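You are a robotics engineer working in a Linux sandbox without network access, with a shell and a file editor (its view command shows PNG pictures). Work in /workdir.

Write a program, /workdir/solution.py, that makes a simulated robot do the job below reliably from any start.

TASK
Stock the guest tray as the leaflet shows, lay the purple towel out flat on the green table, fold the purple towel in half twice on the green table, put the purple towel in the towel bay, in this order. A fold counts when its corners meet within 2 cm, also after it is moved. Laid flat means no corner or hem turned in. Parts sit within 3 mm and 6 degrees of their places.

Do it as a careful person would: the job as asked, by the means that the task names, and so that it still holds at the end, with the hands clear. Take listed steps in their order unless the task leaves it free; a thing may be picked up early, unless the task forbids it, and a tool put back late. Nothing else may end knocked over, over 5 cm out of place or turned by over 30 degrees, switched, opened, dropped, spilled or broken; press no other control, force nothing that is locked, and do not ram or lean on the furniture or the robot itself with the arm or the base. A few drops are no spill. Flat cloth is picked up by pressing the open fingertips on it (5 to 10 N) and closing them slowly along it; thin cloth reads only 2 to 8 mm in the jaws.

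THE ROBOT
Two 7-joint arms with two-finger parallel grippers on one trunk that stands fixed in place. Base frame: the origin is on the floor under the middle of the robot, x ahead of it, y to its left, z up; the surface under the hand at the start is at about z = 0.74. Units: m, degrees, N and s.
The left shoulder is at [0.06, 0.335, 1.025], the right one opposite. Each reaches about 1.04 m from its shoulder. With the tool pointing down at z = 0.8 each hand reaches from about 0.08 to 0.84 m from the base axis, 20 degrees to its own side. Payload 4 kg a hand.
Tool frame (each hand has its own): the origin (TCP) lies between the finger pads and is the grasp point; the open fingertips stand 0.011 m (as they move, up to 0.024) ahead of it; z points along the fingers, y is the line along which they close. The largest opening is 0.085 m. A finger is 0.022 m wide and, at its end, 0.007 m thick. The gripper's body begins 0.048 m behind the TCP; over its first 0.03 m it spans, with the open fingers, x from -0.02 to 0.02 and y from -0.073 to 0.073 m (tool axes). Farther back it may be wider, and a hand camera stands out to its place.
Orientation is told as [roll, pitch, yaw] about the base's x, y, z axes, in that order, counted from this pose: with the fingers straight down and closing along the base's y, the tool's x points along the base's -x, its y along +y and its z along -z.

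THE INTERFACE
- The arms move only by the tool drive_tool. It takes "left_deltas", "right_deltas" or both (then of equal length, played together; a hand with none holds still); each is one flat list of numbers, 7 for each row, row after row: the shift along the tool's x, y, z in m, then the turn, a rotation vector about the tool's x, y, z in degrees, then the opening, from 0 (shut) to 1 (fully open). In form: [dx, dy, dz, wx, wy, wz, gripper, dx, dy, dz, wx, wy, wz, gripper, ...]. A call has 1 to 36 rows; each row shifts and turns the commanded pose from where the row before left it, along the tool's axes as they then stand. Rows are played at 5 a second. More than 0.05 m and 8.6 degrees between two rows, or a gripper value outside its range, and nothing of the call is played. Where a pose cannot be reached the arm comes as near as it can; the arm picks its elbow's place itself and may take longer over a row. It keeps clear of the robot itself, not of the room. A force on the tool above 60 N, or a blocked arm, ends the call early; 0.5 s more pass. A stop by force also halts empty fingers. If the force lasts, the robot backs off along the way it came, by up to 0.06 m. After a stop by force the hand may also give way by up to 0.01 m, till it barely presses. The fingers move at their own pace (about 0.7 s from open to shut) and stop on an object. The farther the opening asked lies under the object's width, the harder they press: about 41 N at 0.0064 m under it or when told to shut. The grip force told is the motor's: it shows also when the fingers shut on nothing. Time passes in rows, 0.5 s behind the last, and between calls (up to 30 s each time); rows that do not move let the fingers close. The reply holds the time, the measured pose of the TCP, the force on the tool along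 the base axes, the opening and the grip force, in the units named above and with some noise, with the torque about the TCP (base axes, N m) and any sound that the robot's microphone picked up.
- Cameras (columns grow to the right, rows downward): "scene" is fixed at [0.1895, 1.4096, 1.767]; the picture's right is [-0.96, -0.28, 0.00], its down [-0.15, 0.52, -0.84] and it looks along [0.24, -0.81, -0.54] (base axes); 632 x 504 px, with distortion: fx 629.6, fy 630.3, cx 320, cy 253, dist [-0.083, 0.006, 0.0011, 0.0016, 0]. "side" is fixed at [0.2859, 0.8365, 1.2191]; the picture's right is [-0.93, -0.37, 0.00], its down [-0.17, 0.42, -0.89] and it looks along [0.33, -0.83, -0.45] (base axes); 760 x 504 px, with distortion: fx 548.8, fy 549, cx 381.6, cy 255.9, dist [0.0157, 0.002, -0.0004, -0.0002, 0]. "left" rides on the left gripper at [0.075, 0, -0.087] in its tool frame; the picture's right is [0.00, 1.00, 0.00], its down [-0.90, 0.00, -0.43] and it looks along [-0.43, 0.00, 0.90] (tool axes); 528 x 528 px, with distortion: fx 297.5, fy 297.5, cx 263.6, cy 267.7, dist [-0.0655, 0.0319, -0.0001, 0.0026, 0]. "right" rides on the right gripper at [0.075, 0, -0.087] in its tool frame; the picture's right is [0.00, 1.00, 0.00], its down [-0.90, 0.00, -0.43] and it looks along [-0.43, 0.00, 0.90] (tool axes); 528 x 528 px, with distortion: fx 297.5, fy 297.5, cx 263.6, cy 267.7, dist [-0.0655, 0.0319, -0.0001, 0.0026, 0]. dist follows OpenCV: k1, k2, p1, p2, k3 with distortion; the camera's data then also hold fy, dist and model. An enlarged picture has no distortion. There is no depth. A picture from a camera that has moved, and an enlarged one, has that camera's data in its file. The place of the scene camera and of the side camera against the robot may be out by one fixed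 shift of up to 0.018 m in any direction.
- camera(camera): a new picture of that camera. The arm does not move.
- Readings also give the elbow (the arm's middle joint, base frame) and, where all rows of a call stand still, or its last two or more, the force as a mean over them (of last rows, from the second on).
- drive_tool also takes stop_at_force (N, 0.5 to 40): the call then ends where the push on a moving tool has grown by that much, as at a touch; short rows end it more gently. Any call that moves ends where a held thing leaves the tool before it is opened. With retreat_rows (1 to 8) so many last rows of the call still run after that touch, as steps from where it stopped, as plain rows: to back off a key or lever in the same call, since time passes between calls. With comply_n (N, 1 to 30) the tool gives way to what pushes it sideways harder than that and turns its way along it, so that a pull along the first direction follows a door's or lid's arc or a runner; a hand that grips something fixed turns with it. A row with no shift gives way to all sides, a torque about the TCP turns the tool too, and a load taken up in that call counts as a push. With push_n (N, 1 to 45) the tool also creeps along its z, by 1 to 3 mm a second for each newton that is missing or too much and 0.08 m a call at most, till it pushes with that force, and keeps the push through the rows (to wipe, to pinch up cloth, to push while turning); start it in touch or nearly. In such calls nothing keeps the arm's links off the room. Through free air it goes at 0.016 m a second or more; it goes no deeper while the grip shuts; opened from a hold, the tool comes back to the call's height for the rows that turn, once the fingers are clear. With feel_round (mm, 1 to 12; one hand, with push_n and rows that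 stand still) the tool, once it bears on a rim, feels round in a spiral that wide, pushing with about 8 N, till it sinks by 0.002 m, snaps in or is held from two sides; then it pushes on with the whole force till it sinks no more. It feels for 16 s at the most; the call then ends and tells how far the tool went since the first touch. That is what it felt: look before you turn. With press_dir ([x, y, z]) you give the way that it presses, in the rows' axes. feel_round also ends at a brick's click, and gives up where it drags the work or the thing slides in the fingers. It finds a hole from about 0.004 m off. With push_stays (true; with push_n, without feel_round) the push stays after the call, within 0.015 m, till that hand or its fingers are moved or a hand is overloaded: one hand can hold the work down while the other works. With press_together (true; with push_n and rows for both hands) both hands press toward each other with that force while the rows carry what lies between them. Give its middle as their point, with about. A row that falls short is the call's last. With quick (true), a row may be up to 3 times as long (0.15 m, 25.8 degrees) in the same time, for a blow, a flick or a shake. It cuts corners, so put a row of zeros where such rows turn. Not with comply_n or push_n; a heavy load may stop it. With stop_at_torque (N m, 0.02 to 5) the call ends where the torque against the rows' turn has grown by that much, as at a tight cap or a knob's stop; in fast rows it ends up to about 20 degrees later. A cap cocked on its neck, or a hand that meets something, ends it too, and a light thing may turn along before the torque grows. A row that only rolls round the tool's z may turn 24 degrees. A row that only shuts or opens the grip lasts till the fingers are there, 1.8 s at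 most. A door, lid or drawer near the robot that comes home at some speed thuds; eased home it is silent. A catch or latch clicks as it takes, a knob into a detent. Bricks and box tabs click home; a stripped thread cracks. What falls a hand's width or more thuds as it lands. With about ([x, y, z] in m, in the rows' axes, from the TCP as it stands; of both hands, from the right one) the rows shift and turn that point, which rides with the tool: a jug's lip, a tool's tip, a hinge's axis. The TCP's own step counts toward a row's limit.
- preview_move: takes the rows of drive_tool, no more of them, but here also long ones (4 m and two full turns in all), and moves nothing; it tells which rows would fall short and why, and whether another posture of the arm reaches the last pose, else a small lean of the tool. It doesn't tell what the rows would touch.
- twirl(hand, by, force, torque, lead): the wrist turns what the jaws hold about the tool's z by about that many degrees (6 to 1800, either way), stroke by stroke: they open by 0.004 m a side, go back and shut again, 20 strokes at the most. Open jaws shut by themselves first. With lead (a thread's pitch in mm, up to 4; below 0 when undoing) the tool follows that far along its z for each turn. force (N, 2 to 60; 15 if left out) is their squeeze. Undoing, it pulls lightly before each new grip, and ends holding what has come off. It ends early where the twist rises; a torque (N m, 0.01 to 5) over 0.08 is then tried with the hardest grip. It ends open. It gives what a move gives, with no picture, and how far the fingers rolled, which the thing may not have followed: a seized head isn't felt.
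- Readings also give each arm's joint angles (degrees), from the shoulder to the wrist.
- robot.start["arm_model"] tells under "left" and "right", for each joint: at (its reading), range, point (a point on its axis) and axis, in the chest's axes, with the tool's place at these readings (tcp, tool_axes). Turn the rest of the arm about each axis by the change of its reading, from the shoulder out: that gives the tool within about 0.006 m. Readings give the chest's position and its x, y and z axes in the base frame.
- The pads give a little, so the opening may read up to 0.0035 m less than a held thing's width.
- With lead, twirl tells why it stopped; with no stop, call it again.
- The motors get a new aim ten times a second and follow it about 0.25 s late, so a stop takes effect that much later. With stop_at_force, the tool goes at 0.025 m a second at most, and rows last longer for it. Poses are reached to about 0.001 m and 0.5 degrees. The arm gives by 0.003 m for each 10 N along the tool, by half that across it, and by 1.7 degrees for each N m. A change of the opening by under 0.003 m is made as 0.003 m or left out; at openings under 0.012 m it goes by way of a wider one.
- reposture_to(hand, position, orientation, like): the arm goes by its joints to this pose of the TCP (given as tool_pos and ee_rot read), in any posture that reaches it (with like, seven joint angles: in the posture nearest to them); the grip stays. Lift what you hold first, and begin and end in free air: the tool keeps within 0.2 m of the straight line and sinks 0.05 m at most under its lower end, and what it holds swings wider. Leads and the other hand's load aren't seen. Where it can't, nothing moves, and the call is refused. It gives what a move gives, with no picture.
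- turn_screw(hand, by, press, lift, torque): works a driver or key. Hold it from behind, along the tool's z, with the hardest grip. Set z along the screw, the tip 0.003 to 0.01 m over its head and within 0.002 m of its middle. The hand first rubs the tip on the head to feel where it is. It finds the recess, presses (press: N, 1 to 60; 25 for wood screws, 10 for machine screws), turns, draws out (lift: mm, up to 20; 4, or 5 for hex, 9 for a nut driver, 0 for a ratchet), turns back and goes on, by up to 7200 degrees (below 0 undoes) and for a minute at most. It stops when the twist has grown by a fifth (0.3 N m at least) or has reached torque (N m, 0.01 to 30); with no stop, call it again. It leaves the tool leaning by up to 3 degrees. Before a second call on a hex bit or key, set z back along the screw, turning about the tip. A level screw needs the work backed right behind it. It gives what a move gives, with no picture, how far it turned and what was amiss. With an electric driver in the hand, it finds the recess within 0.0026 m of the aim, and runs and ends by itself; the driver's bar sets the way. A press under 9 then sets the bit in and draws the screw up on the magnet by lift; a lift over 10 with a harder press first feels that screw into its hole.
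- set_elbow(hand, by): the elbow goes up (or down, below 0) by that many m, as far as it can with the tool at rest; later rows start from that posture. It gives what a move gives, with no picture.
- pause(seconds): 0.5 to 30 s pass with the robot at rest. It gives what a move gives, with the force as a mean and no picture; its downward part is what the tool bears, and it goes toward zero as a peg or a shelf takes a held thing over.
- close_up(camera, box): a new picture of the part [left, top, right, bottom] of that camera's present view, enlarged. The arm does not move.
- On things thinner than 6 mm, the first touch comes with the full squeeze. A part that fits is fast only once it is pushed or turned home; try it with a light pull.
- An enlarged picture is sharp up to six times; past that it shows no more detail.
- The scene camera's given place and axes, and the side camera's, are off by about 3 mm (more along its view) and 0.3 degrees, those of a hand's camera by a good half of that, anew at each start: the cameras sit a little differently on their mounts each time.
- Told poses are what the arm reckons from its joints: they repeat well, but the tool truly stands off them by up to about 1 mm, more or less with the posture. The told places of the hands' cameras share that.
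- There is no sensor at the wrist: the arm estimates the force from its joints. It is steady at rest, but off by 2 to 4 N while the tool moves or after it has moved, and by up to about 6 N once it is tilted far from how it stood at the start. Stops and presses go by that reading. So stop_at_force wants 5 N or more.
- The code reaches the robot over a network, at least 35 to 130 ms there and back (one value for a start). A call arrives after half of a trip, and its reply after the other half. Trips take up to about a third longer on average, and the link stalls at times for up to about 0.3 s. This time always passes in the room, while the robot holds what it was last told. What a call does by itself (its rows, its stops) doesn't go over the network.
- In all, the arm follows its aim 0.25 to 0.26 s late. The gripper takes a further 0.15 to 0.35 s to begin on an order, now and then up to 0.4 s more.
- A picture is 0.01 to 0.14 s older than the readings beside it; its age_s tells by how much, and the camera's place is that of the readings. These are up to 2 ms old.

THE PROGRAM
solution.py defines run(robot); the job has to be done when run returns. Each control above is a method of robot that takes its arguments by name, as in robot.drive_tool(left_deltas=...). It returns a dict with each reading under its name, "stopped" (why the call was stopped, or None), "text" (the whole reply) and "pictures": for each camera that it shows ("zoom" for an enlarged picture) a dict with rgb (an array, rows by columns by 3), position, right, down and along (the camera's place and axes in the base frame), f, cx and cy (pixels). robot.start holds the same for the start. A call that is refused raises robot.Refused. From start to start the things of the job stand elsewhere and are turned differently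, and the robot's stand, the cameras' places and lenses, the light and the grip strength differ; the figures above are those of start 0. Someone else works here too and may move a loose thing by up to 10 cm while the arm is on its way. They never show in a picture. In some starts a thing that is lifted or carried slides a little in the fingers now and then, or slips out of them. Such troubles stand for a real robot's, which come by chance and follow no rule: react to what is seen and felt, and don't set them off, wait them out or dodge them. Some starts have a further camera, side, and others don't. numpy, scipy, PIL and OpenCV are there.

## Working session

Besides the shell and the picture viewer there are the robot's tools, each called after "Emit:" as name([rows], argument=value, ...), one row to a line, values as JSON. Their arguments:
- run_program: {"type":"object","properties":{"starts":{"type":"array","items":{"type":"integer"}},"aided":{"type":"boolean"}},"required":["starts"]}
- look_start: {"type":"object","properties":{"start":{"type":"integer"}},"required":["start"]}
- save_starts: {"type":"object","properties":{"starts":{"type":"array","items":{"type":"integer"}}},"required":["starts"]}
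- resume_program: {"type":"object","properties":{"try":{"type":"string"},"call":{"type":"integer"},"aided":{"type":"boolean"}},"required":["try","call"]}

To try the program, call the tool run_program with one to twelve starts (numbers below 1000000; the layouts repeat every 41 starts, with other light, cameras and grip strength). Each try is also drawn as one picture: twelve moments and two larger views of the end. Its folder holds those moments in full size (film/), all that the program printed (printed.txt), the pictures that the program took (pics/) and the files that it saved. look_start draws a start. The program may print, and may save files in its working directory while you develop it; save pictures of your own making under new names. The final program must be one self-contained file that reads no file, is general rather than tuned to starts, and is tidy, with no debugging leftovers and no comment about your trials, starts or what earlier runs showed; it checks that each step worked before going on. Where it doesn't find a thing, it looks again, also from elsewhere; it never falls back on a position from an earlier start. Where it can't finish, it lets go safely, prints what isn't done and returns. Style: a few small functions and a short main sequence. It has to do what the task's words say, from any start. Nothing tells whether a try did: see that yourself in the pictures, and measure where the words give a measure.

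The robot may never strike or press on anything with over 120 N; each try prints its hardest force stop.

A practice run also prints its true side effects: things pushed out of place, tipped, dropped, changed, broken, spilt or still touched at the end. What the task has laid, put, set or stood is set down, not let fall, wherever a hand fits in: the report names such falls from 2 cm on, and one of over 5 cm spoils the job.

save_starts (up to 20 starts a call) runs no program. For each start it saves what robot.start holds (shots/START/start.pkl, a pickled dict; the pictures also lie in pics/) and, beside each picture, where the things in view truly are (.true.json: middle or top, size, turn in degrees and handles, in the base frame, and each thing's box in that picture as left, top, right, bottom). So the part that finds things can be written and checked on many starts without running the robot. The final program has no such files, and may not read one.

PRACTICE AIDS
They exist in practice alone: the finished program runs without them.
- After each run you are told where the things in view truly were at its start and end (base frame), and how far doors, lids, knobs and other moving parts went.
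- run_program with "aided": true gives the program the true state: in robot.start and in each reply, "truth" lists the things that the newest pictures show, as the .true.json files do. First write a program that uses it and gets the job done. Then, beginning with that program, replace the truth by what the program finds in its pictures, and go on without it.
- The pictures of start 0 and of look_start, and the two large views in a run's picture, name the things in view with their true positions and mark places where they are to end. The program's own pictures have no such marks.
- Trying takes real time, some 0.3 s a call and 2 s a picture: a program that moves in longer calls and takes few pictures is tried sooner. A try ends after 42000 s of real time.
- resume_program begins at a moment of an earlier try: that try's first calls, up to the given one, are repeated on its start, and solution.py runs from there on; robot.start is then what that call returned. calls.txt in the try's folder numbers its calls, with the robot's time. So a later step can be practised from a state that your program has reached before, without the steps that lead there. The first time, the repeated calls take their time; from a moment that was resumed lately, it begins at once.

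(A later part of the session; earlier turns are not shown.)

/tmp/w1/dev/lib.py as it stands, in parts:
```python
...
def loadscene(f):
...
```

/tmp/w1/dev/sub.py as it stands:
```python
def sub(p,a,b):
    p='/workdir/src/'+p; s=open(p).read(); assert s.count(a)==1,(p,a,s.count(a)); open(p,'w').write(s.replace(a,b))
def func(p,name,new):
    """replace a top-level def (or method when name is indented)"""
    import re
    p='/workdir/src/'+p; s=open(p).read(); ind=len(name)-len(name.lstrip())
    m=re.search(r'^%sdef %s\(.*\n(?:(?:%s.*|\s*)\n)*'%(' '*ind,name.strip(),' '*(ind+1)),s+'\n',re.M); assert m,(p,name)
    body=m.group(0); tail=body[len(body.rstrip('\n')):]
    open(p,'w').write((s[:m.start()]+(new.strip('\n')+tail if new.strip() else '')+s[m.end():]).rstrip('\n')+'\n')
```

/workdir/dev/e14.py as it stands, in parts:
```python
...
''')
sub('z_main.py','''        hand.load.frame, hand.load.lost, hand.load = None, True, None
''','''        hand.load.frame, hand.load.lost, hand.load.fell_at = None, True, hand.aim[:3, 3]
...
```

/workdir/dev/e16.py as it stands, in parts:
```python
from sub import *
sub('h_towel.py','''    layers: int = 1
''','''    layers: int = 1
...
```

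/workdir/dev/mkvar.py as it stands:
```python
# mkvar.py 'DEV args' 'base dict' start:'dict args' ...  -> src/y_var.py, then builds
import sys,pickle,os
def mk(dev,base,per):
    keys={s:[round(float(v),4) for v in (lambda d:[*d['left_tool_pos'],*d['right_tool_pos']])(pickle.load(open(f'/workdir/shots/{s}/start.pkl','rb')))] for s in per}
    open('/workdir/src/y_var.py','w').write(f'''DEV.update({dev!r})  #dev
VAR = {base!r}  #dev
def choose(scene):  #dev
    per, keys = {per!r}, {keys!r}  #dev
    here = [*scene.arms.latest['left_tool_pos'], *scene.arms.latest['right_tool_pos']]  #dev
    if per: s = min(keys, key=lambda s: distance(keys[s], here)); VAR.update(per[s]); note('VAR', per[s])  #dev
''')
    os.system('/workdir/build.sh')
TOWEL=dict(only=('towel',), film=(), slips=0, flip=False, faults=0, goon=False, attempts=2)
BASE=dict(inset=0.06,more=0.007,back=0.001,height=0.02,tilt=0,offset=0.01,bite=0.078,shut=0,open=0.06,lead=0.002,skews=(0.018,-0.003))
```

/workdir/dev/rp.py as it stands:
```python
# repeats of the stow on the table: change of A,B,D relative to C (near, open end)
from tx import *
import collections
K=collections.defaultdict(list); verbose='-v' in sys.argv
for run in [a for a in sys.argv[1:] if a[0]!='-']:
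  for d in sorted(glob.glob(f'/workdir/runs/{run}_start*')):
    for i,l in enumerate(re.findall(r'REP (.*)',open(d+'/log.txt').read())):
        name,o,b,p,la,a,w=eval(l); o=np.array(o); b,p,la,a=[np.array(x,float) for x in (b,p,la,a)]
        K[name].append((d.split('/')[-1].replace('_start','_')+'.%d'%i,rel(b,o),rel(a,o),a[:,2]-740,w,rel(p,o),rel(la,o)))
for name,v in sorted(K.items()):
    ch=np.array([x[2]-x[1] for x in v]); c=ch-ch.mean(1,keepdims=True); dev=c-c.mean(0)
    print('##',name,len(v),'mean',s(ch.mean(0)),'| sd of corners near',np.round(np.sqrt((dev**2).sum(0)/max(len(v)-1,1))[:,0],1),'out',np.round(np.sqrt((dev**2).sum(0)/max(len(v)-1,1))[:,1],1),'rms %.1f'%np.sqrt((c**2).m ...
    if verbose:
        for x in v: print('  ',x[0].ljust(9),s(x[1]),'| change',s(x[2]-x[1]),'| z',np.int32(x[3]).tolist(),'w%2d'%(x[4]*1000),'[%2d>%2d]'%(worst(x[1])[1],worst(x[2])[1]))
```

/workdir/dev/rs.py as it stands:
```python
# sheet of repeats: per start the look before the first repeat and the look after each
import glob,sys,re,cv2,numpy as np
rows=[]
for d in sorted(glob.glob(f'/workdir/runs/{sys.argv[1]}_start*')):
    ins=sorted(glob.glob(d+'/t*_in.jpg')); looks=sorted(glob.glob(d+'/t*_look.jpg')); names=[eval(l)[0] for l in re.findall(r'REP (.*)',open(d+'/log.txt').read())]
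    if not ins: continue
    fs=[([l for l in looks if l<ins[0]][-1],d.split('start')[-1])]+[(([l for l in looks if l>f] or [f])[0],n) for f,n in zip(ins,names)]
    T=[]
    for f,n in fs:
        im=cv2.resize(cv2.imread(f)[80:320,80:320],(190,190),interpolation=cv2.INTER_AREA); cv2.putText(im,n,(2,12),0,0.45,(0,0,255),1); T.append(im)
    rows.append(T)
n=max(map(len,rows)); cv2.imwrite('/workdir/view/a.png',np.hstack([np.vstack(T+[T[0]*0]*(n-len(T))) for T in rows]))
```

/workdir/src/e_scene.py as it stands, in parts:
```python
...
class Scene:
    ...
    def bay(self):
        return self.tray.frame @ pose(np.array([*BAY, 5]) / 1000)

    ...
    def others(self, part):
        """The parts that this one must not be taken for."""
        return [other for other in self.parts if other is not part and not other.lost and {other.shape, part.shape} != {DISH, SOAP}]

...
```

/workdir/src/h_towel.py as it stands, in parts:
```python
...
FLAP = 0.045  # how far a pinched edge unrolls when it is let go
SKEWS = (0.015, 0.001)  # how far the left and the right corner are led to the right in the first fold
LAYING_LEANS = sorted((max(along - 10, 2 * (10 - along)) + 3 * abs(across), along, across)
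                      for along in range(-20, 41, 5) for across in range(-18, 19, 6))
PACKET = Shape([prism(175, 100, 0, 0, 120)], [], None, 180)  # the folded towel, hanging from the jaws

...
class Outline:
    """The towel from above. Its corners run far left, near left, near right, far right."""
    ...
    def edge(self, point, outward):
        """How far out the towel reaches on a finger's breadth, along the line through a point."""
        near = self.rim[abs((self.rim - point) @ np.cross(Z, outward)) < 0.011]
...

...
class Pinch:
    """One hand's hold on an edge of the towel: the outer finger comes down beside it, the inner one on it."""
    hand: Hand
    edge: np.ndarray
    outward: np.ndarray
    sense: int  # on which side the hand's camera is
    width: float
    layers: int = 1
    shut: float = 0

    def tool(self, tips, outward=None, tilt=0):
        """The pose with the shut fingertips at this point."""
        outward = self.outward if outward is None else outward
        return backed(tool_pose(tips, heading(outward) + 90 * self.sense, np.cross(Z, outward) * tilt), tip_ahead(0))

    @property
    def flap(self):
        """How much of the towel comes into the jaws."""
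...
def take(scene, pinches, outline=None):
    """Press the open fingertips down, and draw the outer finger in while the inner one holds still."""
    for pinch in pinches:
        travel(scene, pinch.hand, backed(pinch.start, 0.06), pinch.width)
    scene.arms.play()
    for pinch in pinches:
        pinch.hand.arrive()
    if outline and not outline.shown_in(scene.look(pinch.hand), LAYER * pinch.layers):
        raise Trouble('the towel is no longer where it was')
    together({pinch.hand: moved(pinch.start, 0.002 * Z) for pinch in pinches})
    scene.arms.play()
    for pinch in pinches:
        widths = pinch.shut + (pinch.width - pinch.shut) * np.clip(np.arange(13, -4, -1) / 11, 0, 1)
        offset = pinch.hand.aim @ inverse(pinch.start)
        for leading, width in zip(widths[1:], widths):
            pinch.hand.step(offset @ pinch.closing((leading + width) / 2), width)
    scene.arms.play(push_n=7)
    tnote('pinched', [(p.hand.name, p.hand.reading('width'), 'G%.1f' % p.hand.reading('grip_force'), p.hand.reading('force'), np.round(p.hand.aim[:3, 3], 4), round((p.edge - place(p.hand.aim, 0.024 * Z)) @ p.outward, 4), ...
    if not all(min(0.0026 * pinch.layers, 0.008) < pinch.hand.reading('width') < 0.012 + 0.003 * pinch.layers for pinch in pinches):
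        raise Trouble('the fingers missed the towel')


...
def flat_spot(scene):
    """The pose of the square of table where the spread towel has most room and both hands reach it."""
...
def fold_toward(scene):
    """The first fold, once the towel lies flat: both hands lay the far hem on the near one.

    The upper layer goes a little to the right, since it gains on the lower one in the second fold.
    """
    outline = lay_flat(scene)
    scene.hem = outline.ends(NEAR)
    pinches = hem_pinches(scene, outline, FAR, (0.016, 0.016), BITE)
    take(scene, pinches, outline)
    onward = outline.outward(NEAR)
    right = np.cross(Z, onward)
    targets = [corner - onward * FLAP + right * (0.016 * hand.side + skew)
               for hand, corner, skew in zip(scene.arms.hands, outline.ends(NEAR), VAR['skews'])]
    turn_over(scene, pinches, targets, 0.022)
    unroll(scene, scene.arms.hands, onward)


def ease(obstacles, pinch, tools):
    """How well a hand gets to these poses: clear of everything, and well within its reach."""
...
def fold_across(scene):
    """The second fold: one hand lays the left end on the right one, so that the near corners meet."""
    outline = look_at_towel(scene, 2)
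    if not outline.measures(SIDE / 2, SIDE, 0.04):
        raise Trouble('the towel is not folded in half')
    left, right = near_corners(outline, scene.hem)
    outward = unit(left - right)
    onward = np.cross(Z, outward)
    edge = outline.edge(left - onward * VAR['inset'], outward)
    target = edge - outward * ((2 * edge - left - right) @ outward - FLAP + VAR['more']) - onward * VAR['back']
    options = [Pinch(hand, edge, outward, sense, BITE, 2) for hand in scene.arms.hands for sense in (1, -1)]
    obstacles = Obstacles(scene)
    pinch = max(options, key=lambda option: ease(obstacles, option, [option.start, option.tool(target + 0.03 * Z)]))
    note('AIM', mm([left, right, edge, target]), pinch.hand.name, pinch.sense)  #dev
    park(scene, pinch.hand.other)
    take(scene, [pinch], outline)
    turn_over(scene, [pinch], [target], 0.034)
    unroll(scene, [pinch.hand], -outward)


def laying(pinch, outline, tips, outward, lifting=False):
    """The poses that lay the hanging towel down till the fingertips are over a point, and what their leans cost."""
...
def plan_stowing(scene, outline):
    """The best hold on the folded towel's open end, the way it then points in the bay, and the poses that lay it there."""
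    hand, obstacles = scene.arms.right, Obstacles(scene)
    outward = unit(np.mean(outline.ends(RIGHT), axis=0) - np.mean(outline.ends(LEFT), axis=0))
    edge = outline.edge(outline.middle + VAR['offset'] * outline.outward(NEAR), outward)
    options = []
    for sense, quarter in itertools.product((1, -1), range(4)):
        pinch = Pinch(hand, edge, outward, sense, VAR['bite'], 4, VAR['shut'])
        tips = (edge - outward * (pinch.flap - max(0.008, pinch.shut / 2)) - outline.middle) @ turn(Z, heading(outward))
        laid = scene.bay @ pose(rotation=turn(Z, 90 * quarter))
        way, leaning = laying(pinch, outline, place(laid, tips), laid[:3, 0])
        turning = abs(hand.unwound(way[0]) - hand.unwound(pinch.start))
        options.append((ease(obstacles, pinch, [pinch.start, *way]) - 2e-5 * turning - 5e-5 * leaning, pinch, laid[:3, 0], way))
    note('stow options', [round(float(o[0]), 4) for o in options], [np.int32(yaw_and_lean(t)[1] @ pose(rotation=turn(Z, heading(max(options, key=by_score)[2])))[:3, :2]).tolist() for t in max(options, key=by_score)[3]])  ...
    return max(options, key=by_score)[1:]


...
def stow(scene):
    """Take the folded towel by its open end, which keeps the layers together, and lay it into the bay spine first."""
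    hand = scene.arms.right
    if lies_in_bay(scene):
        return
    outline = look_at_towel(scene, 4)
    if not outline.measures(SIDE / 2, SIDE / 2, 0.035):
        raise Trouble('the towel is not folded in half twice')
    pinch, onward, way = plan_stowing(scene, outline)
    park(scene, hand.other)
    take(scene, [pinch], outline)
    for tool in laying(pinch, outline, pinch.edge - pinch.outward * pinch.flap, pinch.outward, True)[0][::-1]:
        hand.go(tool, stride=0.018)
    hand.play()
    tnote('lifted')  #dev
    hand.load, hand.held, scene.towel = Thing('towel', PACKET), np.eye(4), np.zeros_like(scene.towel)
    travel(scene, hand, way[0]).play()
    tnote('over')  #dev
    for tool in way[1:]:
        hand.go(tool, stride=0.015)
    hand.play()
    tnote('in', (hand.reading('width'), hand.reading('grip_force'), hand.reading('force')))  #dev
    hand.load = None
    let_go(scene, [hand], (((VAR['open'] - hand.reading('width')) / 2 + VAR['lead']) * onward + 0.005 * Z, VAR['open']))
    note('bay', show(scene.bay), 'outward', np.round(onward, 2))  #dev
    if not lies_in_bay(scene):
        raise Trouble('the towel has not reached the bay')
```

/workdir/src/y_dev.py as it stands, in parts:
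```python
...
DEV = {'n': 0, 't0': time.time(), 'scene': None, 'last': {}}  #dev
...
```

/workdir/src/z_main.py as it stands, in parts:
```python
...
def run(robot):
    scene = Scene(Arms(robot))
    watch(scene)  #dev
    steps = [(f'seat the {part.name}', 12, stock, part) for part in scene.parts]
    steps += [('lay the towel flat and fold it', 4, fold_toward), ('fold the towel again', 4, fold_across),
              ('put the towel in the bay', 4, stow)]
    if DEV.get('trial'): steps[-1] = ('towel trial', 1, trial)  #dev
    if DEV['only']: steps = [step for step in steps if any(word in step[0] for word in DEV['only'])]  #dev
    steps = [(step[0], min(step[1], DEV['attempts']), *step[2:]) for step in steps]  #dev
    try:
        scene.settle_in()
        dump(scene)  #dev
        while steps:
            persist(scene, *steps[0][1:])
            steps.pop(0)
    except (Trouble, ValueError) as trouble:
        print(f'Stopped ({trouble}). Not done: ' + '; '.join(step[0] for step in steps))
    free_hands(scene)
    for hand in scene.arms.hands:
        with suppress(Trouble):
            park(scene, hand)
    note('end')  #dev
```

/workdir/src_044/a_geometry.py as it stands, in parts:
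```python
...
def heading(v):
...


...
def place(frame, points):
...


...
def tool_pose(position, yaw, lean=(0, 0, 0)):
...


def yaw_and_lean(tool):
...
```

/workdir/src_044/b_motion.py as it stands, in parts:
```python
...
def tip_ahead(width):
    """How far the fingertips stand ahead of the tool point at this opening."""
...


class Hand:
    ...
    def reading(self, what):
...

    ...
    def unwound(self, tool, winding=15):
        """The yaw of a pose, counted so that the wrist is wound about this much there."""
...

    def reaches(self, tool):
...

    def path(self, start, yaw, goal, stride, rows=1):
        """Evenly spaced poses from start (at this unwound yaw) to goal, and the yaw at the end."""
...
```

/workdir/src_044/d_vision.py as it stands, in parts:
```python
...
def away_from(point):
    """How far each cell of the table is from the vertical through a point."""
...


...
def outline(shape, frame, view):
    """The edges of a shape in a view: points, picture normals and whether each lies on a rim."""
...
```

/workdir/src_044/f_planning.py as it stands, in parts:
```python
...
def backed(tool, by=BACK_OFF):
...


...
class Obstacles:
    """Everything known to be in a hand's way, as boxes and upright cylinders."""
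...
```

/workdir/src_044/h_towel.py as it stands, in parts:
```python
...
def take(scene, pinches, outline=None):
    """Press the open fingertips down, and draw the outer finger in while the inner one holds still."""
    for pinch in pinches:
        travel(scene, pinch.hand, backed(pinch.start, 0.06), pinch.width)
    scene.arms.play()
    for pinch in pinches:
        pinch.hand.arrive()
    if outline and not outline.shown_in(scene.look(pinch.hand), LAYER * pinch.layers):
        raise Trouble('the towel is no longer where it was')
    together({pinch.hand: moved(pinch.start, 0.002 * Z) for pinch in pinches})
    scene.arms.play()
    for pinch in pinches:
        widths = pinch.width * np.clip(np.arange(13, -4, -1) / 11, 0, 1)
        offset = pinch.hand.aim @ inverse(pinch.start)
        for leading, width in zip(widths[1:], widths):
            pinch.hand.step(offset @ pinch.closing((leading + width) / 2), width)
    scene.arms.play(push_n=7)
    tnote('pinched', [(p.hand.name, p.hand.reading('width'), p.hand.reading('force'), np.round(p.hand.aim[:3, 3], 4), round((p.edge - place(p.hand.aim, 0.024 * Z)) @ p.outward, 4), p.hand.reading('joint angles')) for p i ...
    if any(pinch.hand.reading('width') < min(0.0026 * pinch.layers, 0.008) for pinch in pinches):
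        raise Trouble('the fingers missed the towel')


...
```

```bash
cd /workdir/dev && python3 tx.py 050 | cut -c1-98; python3 rp.py 050 -v; python3 rs.py 050
```

```text
050_0   d1 T0 l1  AB,DC   2, 12   1,  2 | aim   0, 12 | ABD  10,  6   1,  8   4,  2 zB 22 [ 9 12] 
050_14  d1 T0 l1  AB,DC   3, 13  -9,  0 | aim  -5, 13 | ABD  -2, 11  -4,  6  -6,  3 zB 22 [ 9 11] 
050_2   d2 T0 l1  AB,DC   4, 17   2, -4 | aim  -1,  7 | ABD   6,  1   3, -1   4, -3 zB 22 [ 4  6] 
050_21  d1 T0 l1  AB,DC   0, 14  -5,  1 | aim  -4, 14 | ABD   1,  9  -1,  8  -1,  2 zB 21 [ 8  9] 
050_4   d1 T0 l1  AB,DC   1, 15   0, -1 | aim  -4, 14 | ABD   8,  3   2,  4   4,  0 zB 21 [ 6  8] 
050_5   d1 T0 l1  AB,DC   2,  8   1, -1 | aim  -3, 10 | ABD   5, 13   1, -1   4,  0 zB 22 [14 14] 
050_8   d1 T0 l1  AB,DC   1, 12   2,  2 | aim  -3, 13 | ABD   4,  6   1,  1   5,  2 zB 20 [ 5  7] 
## t30 7 mean  -1,  2   0, -2  -2,  4 | sd of corners near [1.6 1.3 1.4 0.9] out [7.2 4.5 7.4 4.6] rms 4.5
   050_0.2    -6,  8  -8,  4 -22, 27 | change  -1, -8  -3, -8  -5, -7 | z [10, 18, 3, 5] w12 [34>33]
   050_14.3   -7, 13  -6, 10 -16, 15 | change  -3, -2  -2, -3  -2,  1 | z [13, 20, 3, 7] w14 [21>24]
   050_2.3    -8,  9  -4,  5  -6, 11 | change  -1, -6   0, -8  -1, -3 | z [14, 21, 3, 8] w14 [12>11]
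   050_21.3  -22, -4 -10, 10 -30, -8 | change  -2, 34   2,  4  -2, 29 | z [3, 7, 3, 3] w12 [31>38]
   050_4.1     6,  3   5,  2   2,  6 | change   4, -4   4, -4   0,  2 | z [13, 19, 3, 9] w12 [ 6>12]
   050_5.0     4, 13   1, -1   4,  0 | change  -3,  0   0, -1  -2,  7 | z [11, 22, 3, 7] w13 [14>15]
   050_8.2     5,  4   6, -5   4,  9 | change   1,  1   0,  2  -1,  0 | z [13, 21, 3, 8] w14 [14>12]
## t30s 7 mean   0, -7   3, -6  -1, -2 | sd of corners near [1.6 4.1 1.8 3.4] out [2.3 8.2 5.3 5.4] rms 4.7
   050_0.3    -7,  0 -11, -4 -27, 20 | change  -3, -9   0, -9  -2, -3 | z [10, 19, 3, 5] w13 [33>34]
   050_14.0   -2, 11  -5,  6  -6,  2 | change  -4,  0  -1,  0  -4,  6 | z [12, 22, 3, 7] w13 [11>13]
   050_2.2    -8, 14  -2,  6  -7, 14 | change  -1, -6  -2, -1   0, -4 | z [13, 21, 3, 6] w14 [16>12]
   050_21.1  -32, 10 -24,  7 -35, -5 | change   1, -5   4,  8   3, -7 | z [3, 20, 3, 9] w13 [35>33]
   050_4.3     5,  9   8,  4  -4, 15 | change   5, -4   4, -4   1, -4 | z [12, 19, 3, 8] w13 [15>17]
   050_5.3   -16, 26 -25,-143  -9, 40 | change  -1,-22  12,-33  -8, -4 | z [41, 3, 11, 3] w14 [183>212]
   050_8.4     5,  7   3,  0   2, 12 | change   2, -1   2,  0   0, -1 | z [13, 20, 3, 8] w13 [12>11]
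## t45n 4 mean  -7,  1  -2,  0 -12,  3 | sd of corners near [0.7 4.  5.3 9.3] out [1.2 3.  4.  4.7] rms 5.3
   050_14.4  -10, 10  -8,  7 -18, 16 | change  -4, -2  -3, -4  -4, -5 | z [13, 20, 3, 4] w13 [24>24]
   050_2.4    -8,  4  -4, -2  -6,  9 | change  -4, -1  -3,  1  -2,  0 | z [30, 36, 3, 21] w13 [11>13]
   050_21.4  -27, 28  -8, 14 -34, 19 | change -14,  5  -5,  8 -33, 14 | z [3, 4, 3, 3] w10 [38>74]
   050_8.0     4,  6   1,  1   5,  2 | change  -5,  1   1, -5  -7,  6 | z [13, 22, 3, 7] w13 [ 7>12]
## t45o 8 mean   0, -2   4,-10  -1,  2 | sd of corners near [3.2 6.7 3.5 1.8] out [ 7.4 17.1  7.6  4.3] rms 8.2
   050_0.1    -5, 13  -7,  8 -19, 25 | change  -1, -5  -1, -4  -3,  2 | z [6, 17, 3, 3] w12 [31>34]
   050_14.1   -5, 12  -5,  7  -9,  9 | change   2, -3   1, -3  -4,  3 | z [13, 21, 3, 9] w15 [13>17]
   050_2.0     6,  1   3, -1   4, -3 | change  -4,  7   0,  5  -5, 15 | z [13, 20, 3, 8] w13 [ 6>12]
   050_21.2  -31,  9 -18, 17 -32, -9 | change   9,-15   8, -7   3, -3 | z [9, 23, 3, 8] w14 [33>31]
   050_4.0     8,  3   2,  4   4,  0 | change  -2,  0   3, -2  -2,  6 | z [13, 20, 3, 8] w14 [ 8> 6]
   050_4.4    11,  4  12, -1  -1, 11 | change  -1, -3  -2, -3  -1, -1 | z [11, 19, 3, 8] w12 [17>18]
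   050_5.2   -14, 30 -66,-71  -8, 46 | change   1, -2  27,-69   3, -5 | z [59, 3, 21, 24] w18 [130>183]
   050_8.3     6,  5   6, -3   3, 10 | change  -1,  2  -2,  3   0,  2 | z [13, 20, 3, 7] w13 [12>12]
## t45s 8 mean  -7, -5 -13,-20  -9,  2 | sd of corners near [4.  9.8 8.8 5.1] out [ 5.5 20.4 13.3  8.4] rms 12.0
   050_0.0    10,  7   1,  8   4,  2 | change -15,  6  -8,  0 -22, 24 | z [6, 17, 3, 3] w14 [12>31]
   050_0.4   -11, -8 -12,-12 -27, 20 | change  -1,-22 -12,-35   1,  0 | z [148, 144, 148, 149] w13 [34>66]
   050_14.2   -4,  9  -4,  4 -12, 12 | change  -4,  4  -2,  5  -5,  2 | z [12, 21, 3, 8] w14 [17>21]
   050_2.1     2,  8   3,  4  -1, 12 | change -10,  6  -5,  2  -6,  2 | z [11, 21, 3, 5] w14 [12>16]
   050_21.0    1,  9  -1,  8  -1,  2 | change -27,-27 -44,-56 -33,-18 | z [17, 87, 3, 20] w16 [ 9>66]
   050_4.2    10,  0   9, -1   1,  8 | change  -5,  9  -2,  6  -6,  6 | z [8, 25, 3, 5] w13 [12>15]
   050_5.1     1, 13   1, -2   2,  7 | change  -2,-13 -32,-78  -7, -3 | z [155, 129, 135, 150] w14 [15>87]
   050_8.1     0,  7   1, -4   0,  8 | change   5, -3   5,  0   3,  1 | z [14, 21, 3, 8] w13 [12>14]
```

View /workdir/view/a.png

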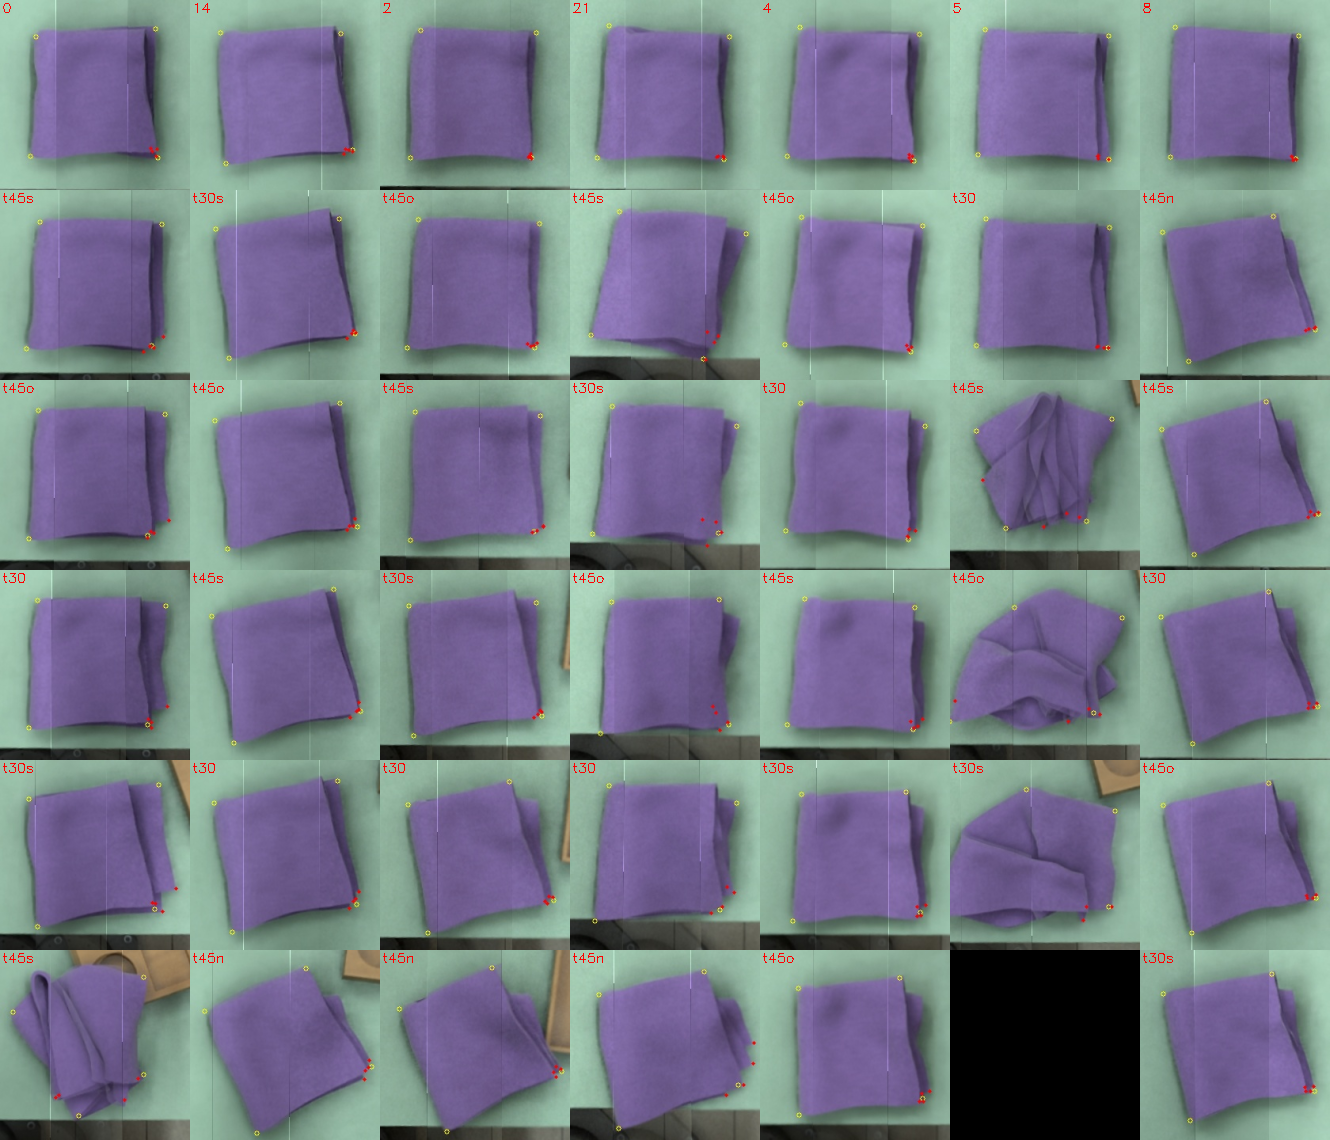

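```bash
cd /workdir/dev
cp -r ../src ../src_050 && python3 - <<'E'
import sys,os; sys.path.insert(0,'/workdir/dev')
from sub import *
H='h_towel.py'
sub(H,'''SKEWS = (0.015, 0.001)''','''SKEWS = (0.016, -0.003)''')
sub(H,'''LAYING_LEANS = sorted((max(along - 10, 2 * (10 - along)) + 3 * abs(across), along, across)
                      for along in range(-20, 41, 5) for across in range(-18, 19, 6))
''','''EXTRA_LEANS = sorted((max(along, -2 * along) + 3 * abs(across), along, across)
                     for along in range(-30, 41, 5) for across in range(-18, 19, 6))
''')
sub(H,'''    shut: float = 0
''','')
sub(H,'''pinch.shut + (pinch.width - pinch.shut) * np.clip''','''pinch.width * np.clip''')
sub(H,"VAR['skews']","SKEWS")
sub(H,"VAR['inset']","0.067")
sub(H,"VAR['more']","0.006")
sub(H,"VAR['back']","0.002")
func(H,'laying','''def laying(pinch, outline, tips, outward, last_lean):
    """The poses that lay the hanging towel down till the fingertips are over a point, and what their leans cost."""
    hanging = (pinch.edge - outline.edge(pinch.edge, -pinch.outward)) @ pinch.outward - pinch.flap
    stations = [(-hanging, hanging + 0.05, 10, 1), (-hanging, hanging + 0.02, 10, 1), (-0.03, 0.045, 10, 1), (0, 0.025, last_lean, 5)]
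    yaw, way, cost = heading(outward) + 90 * pinch.sense, [], 0
    for ahead, height, outward_lean, weight in stations:
        for awkwardness, along, across in EXTRA_LEANS:
            lean = (outward_lean + along) * np.cross(Z, outward) + across * outward
            tool = backed(tool_pose(tips + outward * ahead + Z * height, yaw, lean), tip_ahead(0))
            if pinch.hand.reaches(tool):
                break
        way.append(tool)
        cost += weight * awkwardness
    return way, cost
''')
sub(H,'''    """The best hold on the folded towel's open end, the way it then points in the bay, and the poses that lay it there."""
''','''    """The best hold on the folded towel's open end, the way it then points in the bay, and the poses that lay it there.

    At the last the hand leans back over the towel, which lifts the lowest corners so that they fall with the others.
    """
''')
sub(H,"VAR['offset']","0.015")
sub(H,"VAR['bite'], 4, VAR['shut'])","0.07, 4)")
sub(H,"max(0.008, pinch.shut / 2)","0.008")
sub(H,"place(laid, tips), laid[:3, 0])","place(laid, tips), laid[:3, 0], -20)")
sub(H,"pinch.outward, True)[0]","pinch.outward, 10)[0]")
sub(H,'''(((VAR['open'] - hand.reading('width')) / 2 + VAR['lead']) * onward + 0.005 * Z, VAR['open'])''','''((0.032 - hand.reading('width') / 2) * onward + 0.005 * Z, 0.06)''')
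sub('z_main.py','''    if DEV.get('trial'): steps[-1] = ('towel trial', 1, trial)  #dev
''','')
os.remove('/workdir/src/y_trial.py')
from mkvar import *
mk(dict(TOWEL, own=('turned','in')), {}, {})
E
grep -n "VAR" ../src/[a-hz]*.py; cat > t64.py <<'E'
from lib import *
# offline: stow plan for every layout with a dumped scene
seen={}
for f in sorted(glob.glob('/workdir/runs/0[345]*_start*/s0*.pkl')):
    s=int(f.split('start')[1].split('/')[0])%41; seen.setdefault(s,[]).append(f)
for s in sorted(seen):
    try: sc=loadscene(sorted(seen[s],key=lambda f:(-int(f.split('/')[-2][:3]),f))[0])
    except Exception as e: print(s,e); continue
    for p in sc.parts: p.frame=sc.tray.frame@p.seat if hasattr(p,'seat') and isinstance(p.seat,np.ndarray) else p.frame
    spot=flat_spot(sc); c=np.array([place(spot,(x,y,0)) for x,y in ((0,0),(-.158,0),(-.158,-.158),(0,-.158))])
    rim=np.vstack([a+(b-a)*t for a,b in zip(c,np.roll(c,-1,0)) for t in np.arange(0,1,0.005)])
    o=Outline(c,0.025,rim); sc.towel=away_from(o.middle)<0.08
    pinch,onward,way=plan_stowing(sc,o); h=sc.arms.right; ob=Obstacles(sc)
    print(s,'bay',np.round(sc.bay[:2,3],2),'out %4d'%heading(onward),'sense',pinch.sense,'turn %4d'%(h.unwound(way[0])-h.unwound(pinch.start)),[np.int32(np.round(yaw_and_lean(t)[1] @ np.array([np.cross(Z,onward),onward]).T)).tolist() for t in way],'ease %.4f'%ease(ob,pinch,[pinch.start,*way]))
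E
grep -n "class Part" -A32 ../src/e_scene.py | head -60; python3 t64.py
```

```text
2050 solution.py
23:class Part(Thing):
24-    seat: tuple = None  # where it belongs, in the tray's frame (mm)
25-    rim: float = TRAY_TOP  # the height at which it enters its seat (mm)
26-    pinch: float = 0  # how high above its foot the fingertips end (mm)
27-    width: float = None  # what the jaws close on, if it is round (mm)
28-    seated: bool = False
29-    fell_at: np.ndarray = None  # where it slipped out of the fingers
30-    missed_at: tuple = ()  # where it seemed to be, but was not to be had
31-
32-    @property
33-    def depth(self):
34-        """How far it goes into its seat."""
35-        return (self.rim - self.seat[2]) / 1000
36-
37-    def missed(self, why):
38-        """Note that it is not to be had where it seemed to be."""
39-        self.lost, self.missed_at = True, (*self.missed_at, self.middle)
40-        return Trouble(why)
41-
42-
43-def parts_in_order():
44-    """The leaflet's steps."""
45-    return [Part('cup', CUP, seat=(*CUP_HOLE, 14), pinch=52, width=56),
46-            Part('lid', LID, seat=(*CUP_HOLE, 83), rim=89, pinch=15.5, width=15),
47-            *[Part('toothbrush box', BOX, seat=(*slot, 5), pinch=126) for slot in BOX_SLOTS],
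48-            Part('soap dish', DISH, seat=(*DISH_RECESS, 21), pinch=9),
49-            Part('soap', SOAP, seat=(*DISH_RECESS, 24), rim=39, pinch=16),
50-            Part('shampoo', BLUE_BOTTLE, seat=(*BOTTLE_HOLES[0], 5), pinch=50, width=30),
51-            Part('body wash', PINK_BOTTLE, seat=(*BOTTLE_HOLES[1], 5), pinch=50, width=30)]
52-
53-
54-def attitudes(shape):
55-    """(odds, rotations, height of the floor) for the ways in which a part may stand, lie or lean, likeliest first."""
0 bay [ 0.62 -0.47] out  -69 sense -1 turn   20 [[10, 0], [10, 0], [10, 0], [-20, 0]] ease 0.0187
1 bay [ 0.71 -0.48] out  -77 sense -1 turn   12 [[10, 0], [10, 0], [10, 0], [-20, 0]] ease -0.9833
2 bay [ 0.45 -0.49] out  -97 sense -1 turn   -7 [[10, 0], [10, 0], [10, 0], [-20, 0]] ease -0.9812
3 bay [ 0.51 -0.52] out -110 sense -1 turn  -20 [[10, 0], [10, 0], [10, 0], [-20, 0]] ease -0.9811
4 bay [ 0.55 -0.47] out  -69 sense -1 turn   20 [[10, 0], [10, 0], [10, 0], [-20, 0]] ease 0.0189
5 bay [ 0.66 -0.58] out  -75 sense -1 turn   14 [[10, 0], [10, 0], [10, 0], [-20, 0]] ease 0.0176
6 bay [ 0.49 -0.45] out  -89 sense -1 turn    0 [[10, 0], [10, 0], [10, 0], [-20, 0]] ease -0.9810
7 bay [ 0.57 -0.52] out  -82 sense -1 turn    7 [[10, 0], [10, 0], [10, 0], [-20, 0]] ease 0.0190
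8 bay [ 0.55 -0.49] out  -63 sense -1 turn   26 [[10, 0], [10, 0], [10, 0], [-20, 0]] ease 0.0188
9 bay [ 0.61 -0.6 ] out  -47 sense -1 turn   42 [[10, 0], [10, 0], [10, 0], [-20, 0]] ease 0.0188
10 bay [ 0.76 -0.65] out  -61 sense -1 turn   18 [[-5, 0], [-5, 0], [-10, 0], [-20, 0]] ease 0.0134
11 bay [ 0.45 -0.57] out -140 sense -1 turn  -50 [[10, 0], [10, 0], [10, 0], [-20, 0]] ease -0.9811
12 bay [ 0.62 -0.62] out -135 sense -1 turn  -45 [[10, 0], [10, 0], [10, 0], [-20, 0]] ease 0.0191
13 bay [ 0.76 -0.44] out -102 sense -1 turn  -12 [[10, 0], [10, 0], [10, 0], [-20, 0]] ease 0.0133
14 bay [ 0.65 -0.49] out  -97 sense -1 turn   -7 [[10, 0], [10, 0], [10, 0], [-20, 0]] ease 0.0188
15 bay [ 0.79 -0.63] out  -51 sense -1 turn   38 [[-5, 0], [-5, 0], [-15, 0], [-20, 0]] ease 0.0129
16 bay [ 0.63 -0.32] out -103 sense -1 turn  -13 [[10, 0], [10, 0], [10, 0], [-20, 0]] ease 0.0189
17 bay [ 0.55 -0.5 ] out  -85 sense -1 turn    4 [[10, 0], [10, 0], [10, 0], [-20, 0]] ease 0.0189
18 bay [ 0.64 -0.44] out -108 sense -1 turn  -18 [[10, 0], [10, 0], [10, 0], [-20, 0]] ease 0.0188
19 bay [ 0.46 -0.4 ] out  -90 sense -1 turn    0 [[10, 0], [10, 0], [10, 0], [-20, 0]] ease 0.0188
20 bay [ 0.54 -0.58] out -131 sense -1 turn  -41 [[10, 0], [10, 0], [10, 0], [-20, 0]] ease 0.0189
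21 bay [ 0.61 -0.48] out -130 sense -1 turn  -40 [[10, 0], [10, 0], [10, 0], [-20, 0]] ease 0.0189
22 bay [ 0.49 -0.57] out  -62 sense -1 turn   27 [[10, 0], [10, 0], [10, 0], [-15, 0]] ease -0.9800
23 bay [ 0.56 -0.4 ] out -124 sense -1 turn  -34 [[10, 0], [10, 0], [10, 0], [-20, 0]] ease 0.0189
24 bay [ 0.6  -0.31] out  -96 sense -1 turn   -6 [[10, 0], [10, 0], [10, 0], [-20, 0]] ease 0.0112
25 bay [ 0.45 -0.62] out -115 sense -1 turn  -25 [[10, 0], [10, 0], [10, 0], [-20, 0]] ease -0.9810
26 bay [ 0.47 -0.59] out -121 sense -1 turn  -31 [[10, 0], [10, 0], [10, 0], [-20, 0]] ease -0.9810
27 bay [ 0.4  -0.37] out -103 sense -1 turn  -13 [[10, 0], [10, 0], [10, 0], [-20, 0]] ease -0.9811
28 bay [ 0.43 -0.39] out  -89 sense -1 turn    0 [[10, 0], [10, 0], [10, 0], [-20, 0]] ease -0.9809
29 bay [ 0.48 -0.42] out  -69 sense -1 turn   15 [[10, 0], [10, 0], [10, 0], [-20, 0]] ease 0.0186
30 bay [ 0.58 -0.54] out  -55 sense -1 turn   34 [[10, 0], [10, 0], [10, 0], [-20, 0]] ease 0.0189
31 bay [ 0.6  -0.44] out  -82 sense -1 turn    7 [[10, 0], [10, 0], [10, 0], [-20, 0]] ease 0.0189
32 bay [ 0.52 -0.48] out  -70 sense -1 turn   19 [[10, 0], [10, 0], [10, 0], [-20, 0]] ease -0.9811
33 bay [ 0.6  -0.64] out -111 sense -1 turn  -26 [[10, 0], [10, 0], [10, 0], [-20, 0]] ease 0.0189
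34 bay [ 0.69 -0.54] out -111 sense -1 turn  -21 [[10, 0], [10, 0], [10, 0], [-20, 0]] ease 0.0177
35 bay [ 0.81 -0.44] out  -73 sense -1 turn   16 [[10, 12], [5, 6], [10, 12], [-20, 0]] ease 0.0136
36 bay [ 0.62 -0.62] out -141 sense -1 turn  -51 [[10, 0], [10, 0], [10, 0], [-20, 0]] ease 0.0187
37 bay [ 0.58 -0.53] out  -98 sense -1 turn   -8 [[10, 0], [10, 0], [10, 0], [-20, 0]] ease 0.0190
38 bay [ 0.41 -0.41] out  -84 sense -1 turn    5 [[10, 0], [10, 0], [10, 0], [-20, 0]] ease -0.9811
39 bay [ 0.7  -0.36] out  -90 sense -1 turn    0 [[10, 0], [10, 0], [10, 0], [-20, 0]] ease -0.9812
40 bay [ 0.8  -0.42] out  -75 sense -1 turn   14 [[10, 6], [10, 6], [5, 6], [-20, 0]] ease 0.0130
```

```bash
cd /workdir && grep -n "def posture" -B2 -A40 src/b_motion.py | sed -n 1,70p; python3 - <<'E'
import glob,re
R=[]
for f in glob.glob('/workdir/runs/0[45]*_start*/log.txt'):
    for l in open(f):
        if 'TOWEL pinched' in l:
            ms=re.findall(r"\('(\w+)', ([0-9.]+), 'G.*?array\(\[(.*?)\]\), np.float64\(.*?\), \[(.*?)\]\)",l)
            for h,w,p,j in ms:
                j=eval(j); R.append((j[3],f.split('/')[-2],len(ms),h,w,p,j))
for r in sorted(R,reverse=True)[:22]: print(*r)
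E
```

```text
45-        return arm, unit(arm) * along + unit(Z - unit(arm) * unit(arm)[2]) * np.sqrt(UPPER_ARM ** 2 - along ** 2)
46-
47:    def posture(self, tool):
48-        """Bearing, span, wrist bend, forearm roll and wrist winding at this pose, with the elbow up."""
49-        arm, elbow = self.wrist_and_elbow(tool)
50-        hinge = np.cross(tool[:3, 2], arm - elbow) @ tool[:3, :3]
51-        winding = nearest_turn(self.side * (90 - heading(hinge)), 15)
52-        roll = angle_between(tool[:3, :3] @ hinge, np.cross(arm, Z))
53-        return heading(arm), np.linalg.norm(arm), angle_between(arm - elbow, tool[:3, 2]), roll, winding
54-
55-    def unwound(self, tool, winding=15):
56-        """The yaw of a pose, counted so that the wrist is wound about this much there."""
57-        bearing, *_, exact = self.posture(tool)
58-        return nearest_turn(yaw_and_lean(tool)[0], bearing + 180 - self.side * nearest_turn(exact, winding))
59-
60-    def reaches(self, tool):
61-        _, span, bend, roll, winding = self.posture(tool)
62-        return 0.275 < span < 0.72 and 18 < bend < 110 and roll < 85 and -158 < winding < 178
63-
64-    def path(self, start, yaw, goal, stride, rows=1):
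65-        """Evenly spaced poses from start (at this unwound yaw) to goal, and the yaw at the end."""
66-        end = self.unwound(goal)
67-        if abs(nearest_turn(end, yaw) - yaw) < 5:
68-            end = nearest_turn(end, yaw)
69-        lean, last_lean = yaw_and_lean(start)[1], yaw_and_lean(goal)[1]
70-        turning = np.hypot(end - yaw, distance(lean, last_lean)) * 1.06
71-        count = int(max(rows, np.ceil(distance(start[:3, 3], goal[:3, 3]) / stride), np.ceil(turning / 8)))
72-        return [tool_pose(start[:3, 3] + (goal[:3, 3] - start[:3, 3]) * t, yaw + (end - yaw) * t,
73-                          lean + (last_lean - lean) * t) for t in np.arange(1, count + 1) / count], end
74-
75-    def step(self, goal, opening=None):
76-        """Queue one row."""
77-        change = inverse(self.aim) @ goal
78-        self.opening = self.opening if opening is None else float(np.clip(opening, 0, JAWS))
79-        self.rows.append([*change[:3, 3], *rotvec(change[:3, :3]), self.opening / JAWS])
80-        self.aim = goal
81-
82-    def go(self, goal, opening=None, stride=0.045, rows=1):
83-        """Queue a straight move."""
84-        poses, self.yaw = self.path(self.aim, self.yaw, goal, stride, rows)
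85-        for each in poses:
86-            self.step(each, opening)
87-        return self
145.2 048_start6 1 right 0.0338  0.3455, -0.1739,  0.7691 (57.7, 34.8, 23.2, 145.2, 1.5, -12.5, 45.1)
145.0 049_start2 1 right 0.0605  0.332 , -0.2381,  0.7666 (-19.7, 56.2, -68.2, 145.0, 96.9, 57.0, -36.0)
145.0 048_start1 1 right 0.0517  0.3258, -0.2144,  0.7669 (-1.6, 33.9, -20.6, 145.0, -21.6, -7.2, 154.7)
144.9 048_start6 1 right 0.0578  0.3333, -0.2129,  0.7672 (12.8, 31.8, -7.0, 144.9, 6.7, -7.4, 107.1)
141.6 049_start38 1 right 0.0112  0.3432, -0.1445,  0.7733 (-3.5, 38.3, -32.9, 141.6, -31.7, -12.0, -14.9)
139.5 049_start32 1 right 0.0107  0.3392, -0.0811,  0.7742 (66.8, 34.9, 24.2, 139.5, 24.3, -11.7, 38.4)
139.3 048_start1 1 right 0.0124  0.3279, -0.1904,  0.773  (-2.8, 34.5, -13.2, 139.3, -72.0, 12.9, 63.2)
138.1 050_start2 2 right 0.0073  0.3499, -0.2447,  0.7687 (18.3, 31.0, 0.4, 138.1, 15.7, 6.4, 53.7)
137.6 049_start32 1 right 0.0133  0.333 , -0.0881,  0.7814 (75.6, 34.5, 29.8, 137.6, 38.0, -3.7, 6.8)
136.9 049_start32 1 right 0.0133  0.3383, -0.0911,  0.7805 (74.6, 34.8, 28.8, 136.9, 26.0, -2.3, 16.8)
136.4 046_start1 2 right 0.0043  0.3512, -0.2222,  0.7666 (20.6, 31.8, -1.4, 136.4, 18.7, 7.7, 49.2)
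136.3 048_start1 2 right 0.0043  0.3482, -0.2156,  0.7675 (22.1, 31.7, -1.4, 136.3, 18.4, 8.1, 47.0)
136.2 047_start1 2 right 0.004  0.3497, -0.2153,  0.7666 (23.1, 31.8, -0.6, 136.2, 18.6, 7.7, 47.0)
136.1 049_start32 1 right 0.0116  0.3196, -0.0823,  0.7766 (8.4, 37.3, -28.6, 136.1, -18.7, -2.5, -17.9)
135.9 049_start8 1 right 0.0116  0.4085, -0.1628,  0.7752 (49.9, 34.8, 21.6, 135.9, 16.5, -6.1, 42.0)
135.9 049_start4 1 right 0.0124  0.4092, -0.1604,  0.7762 (51.5, 35.0, 22.9, 135.9, 18.5, -6.3, 37.9)
135.7 048_start6 1 right 0.0095  0.3653, -0.2067,  0.777  (29.1, 37.1, 35.0, 135.7, -77.9, 41.0, 68.6)
135.5 050_start2 1 right 0.014  0.3524, -0.2731,  0.7758 (22.0, 40.2, 44.0, 135.5, -71.0, 49.2, 82.6)
135.3 048_start6 2 right 0.0068  0.356 , -0.2138,  0.7687 (19.6, 31.8, -4.1, 135.3, 24.7, 8.8, 44.7)
135.2 047_start6 2 right 0.0049  0.3566, -0.2137,  0.7668 (19.1, 32.2, -4.4, 135.2, 25.4, 8.5, 45.3)
135.2 046_start6 2 right 0.0068  0.3551, -0.214 ,  0.7691 (20.3, 31.7, -3.4, 135.2, 22.9, 9.2, 46.2)
135.0 048_start6 1 right 0.0148  0.3674, -0.185 ,  0.7739 (25.1, 35.7, 24.1, 135.0, -79.3, 34.2, 64.6)
```

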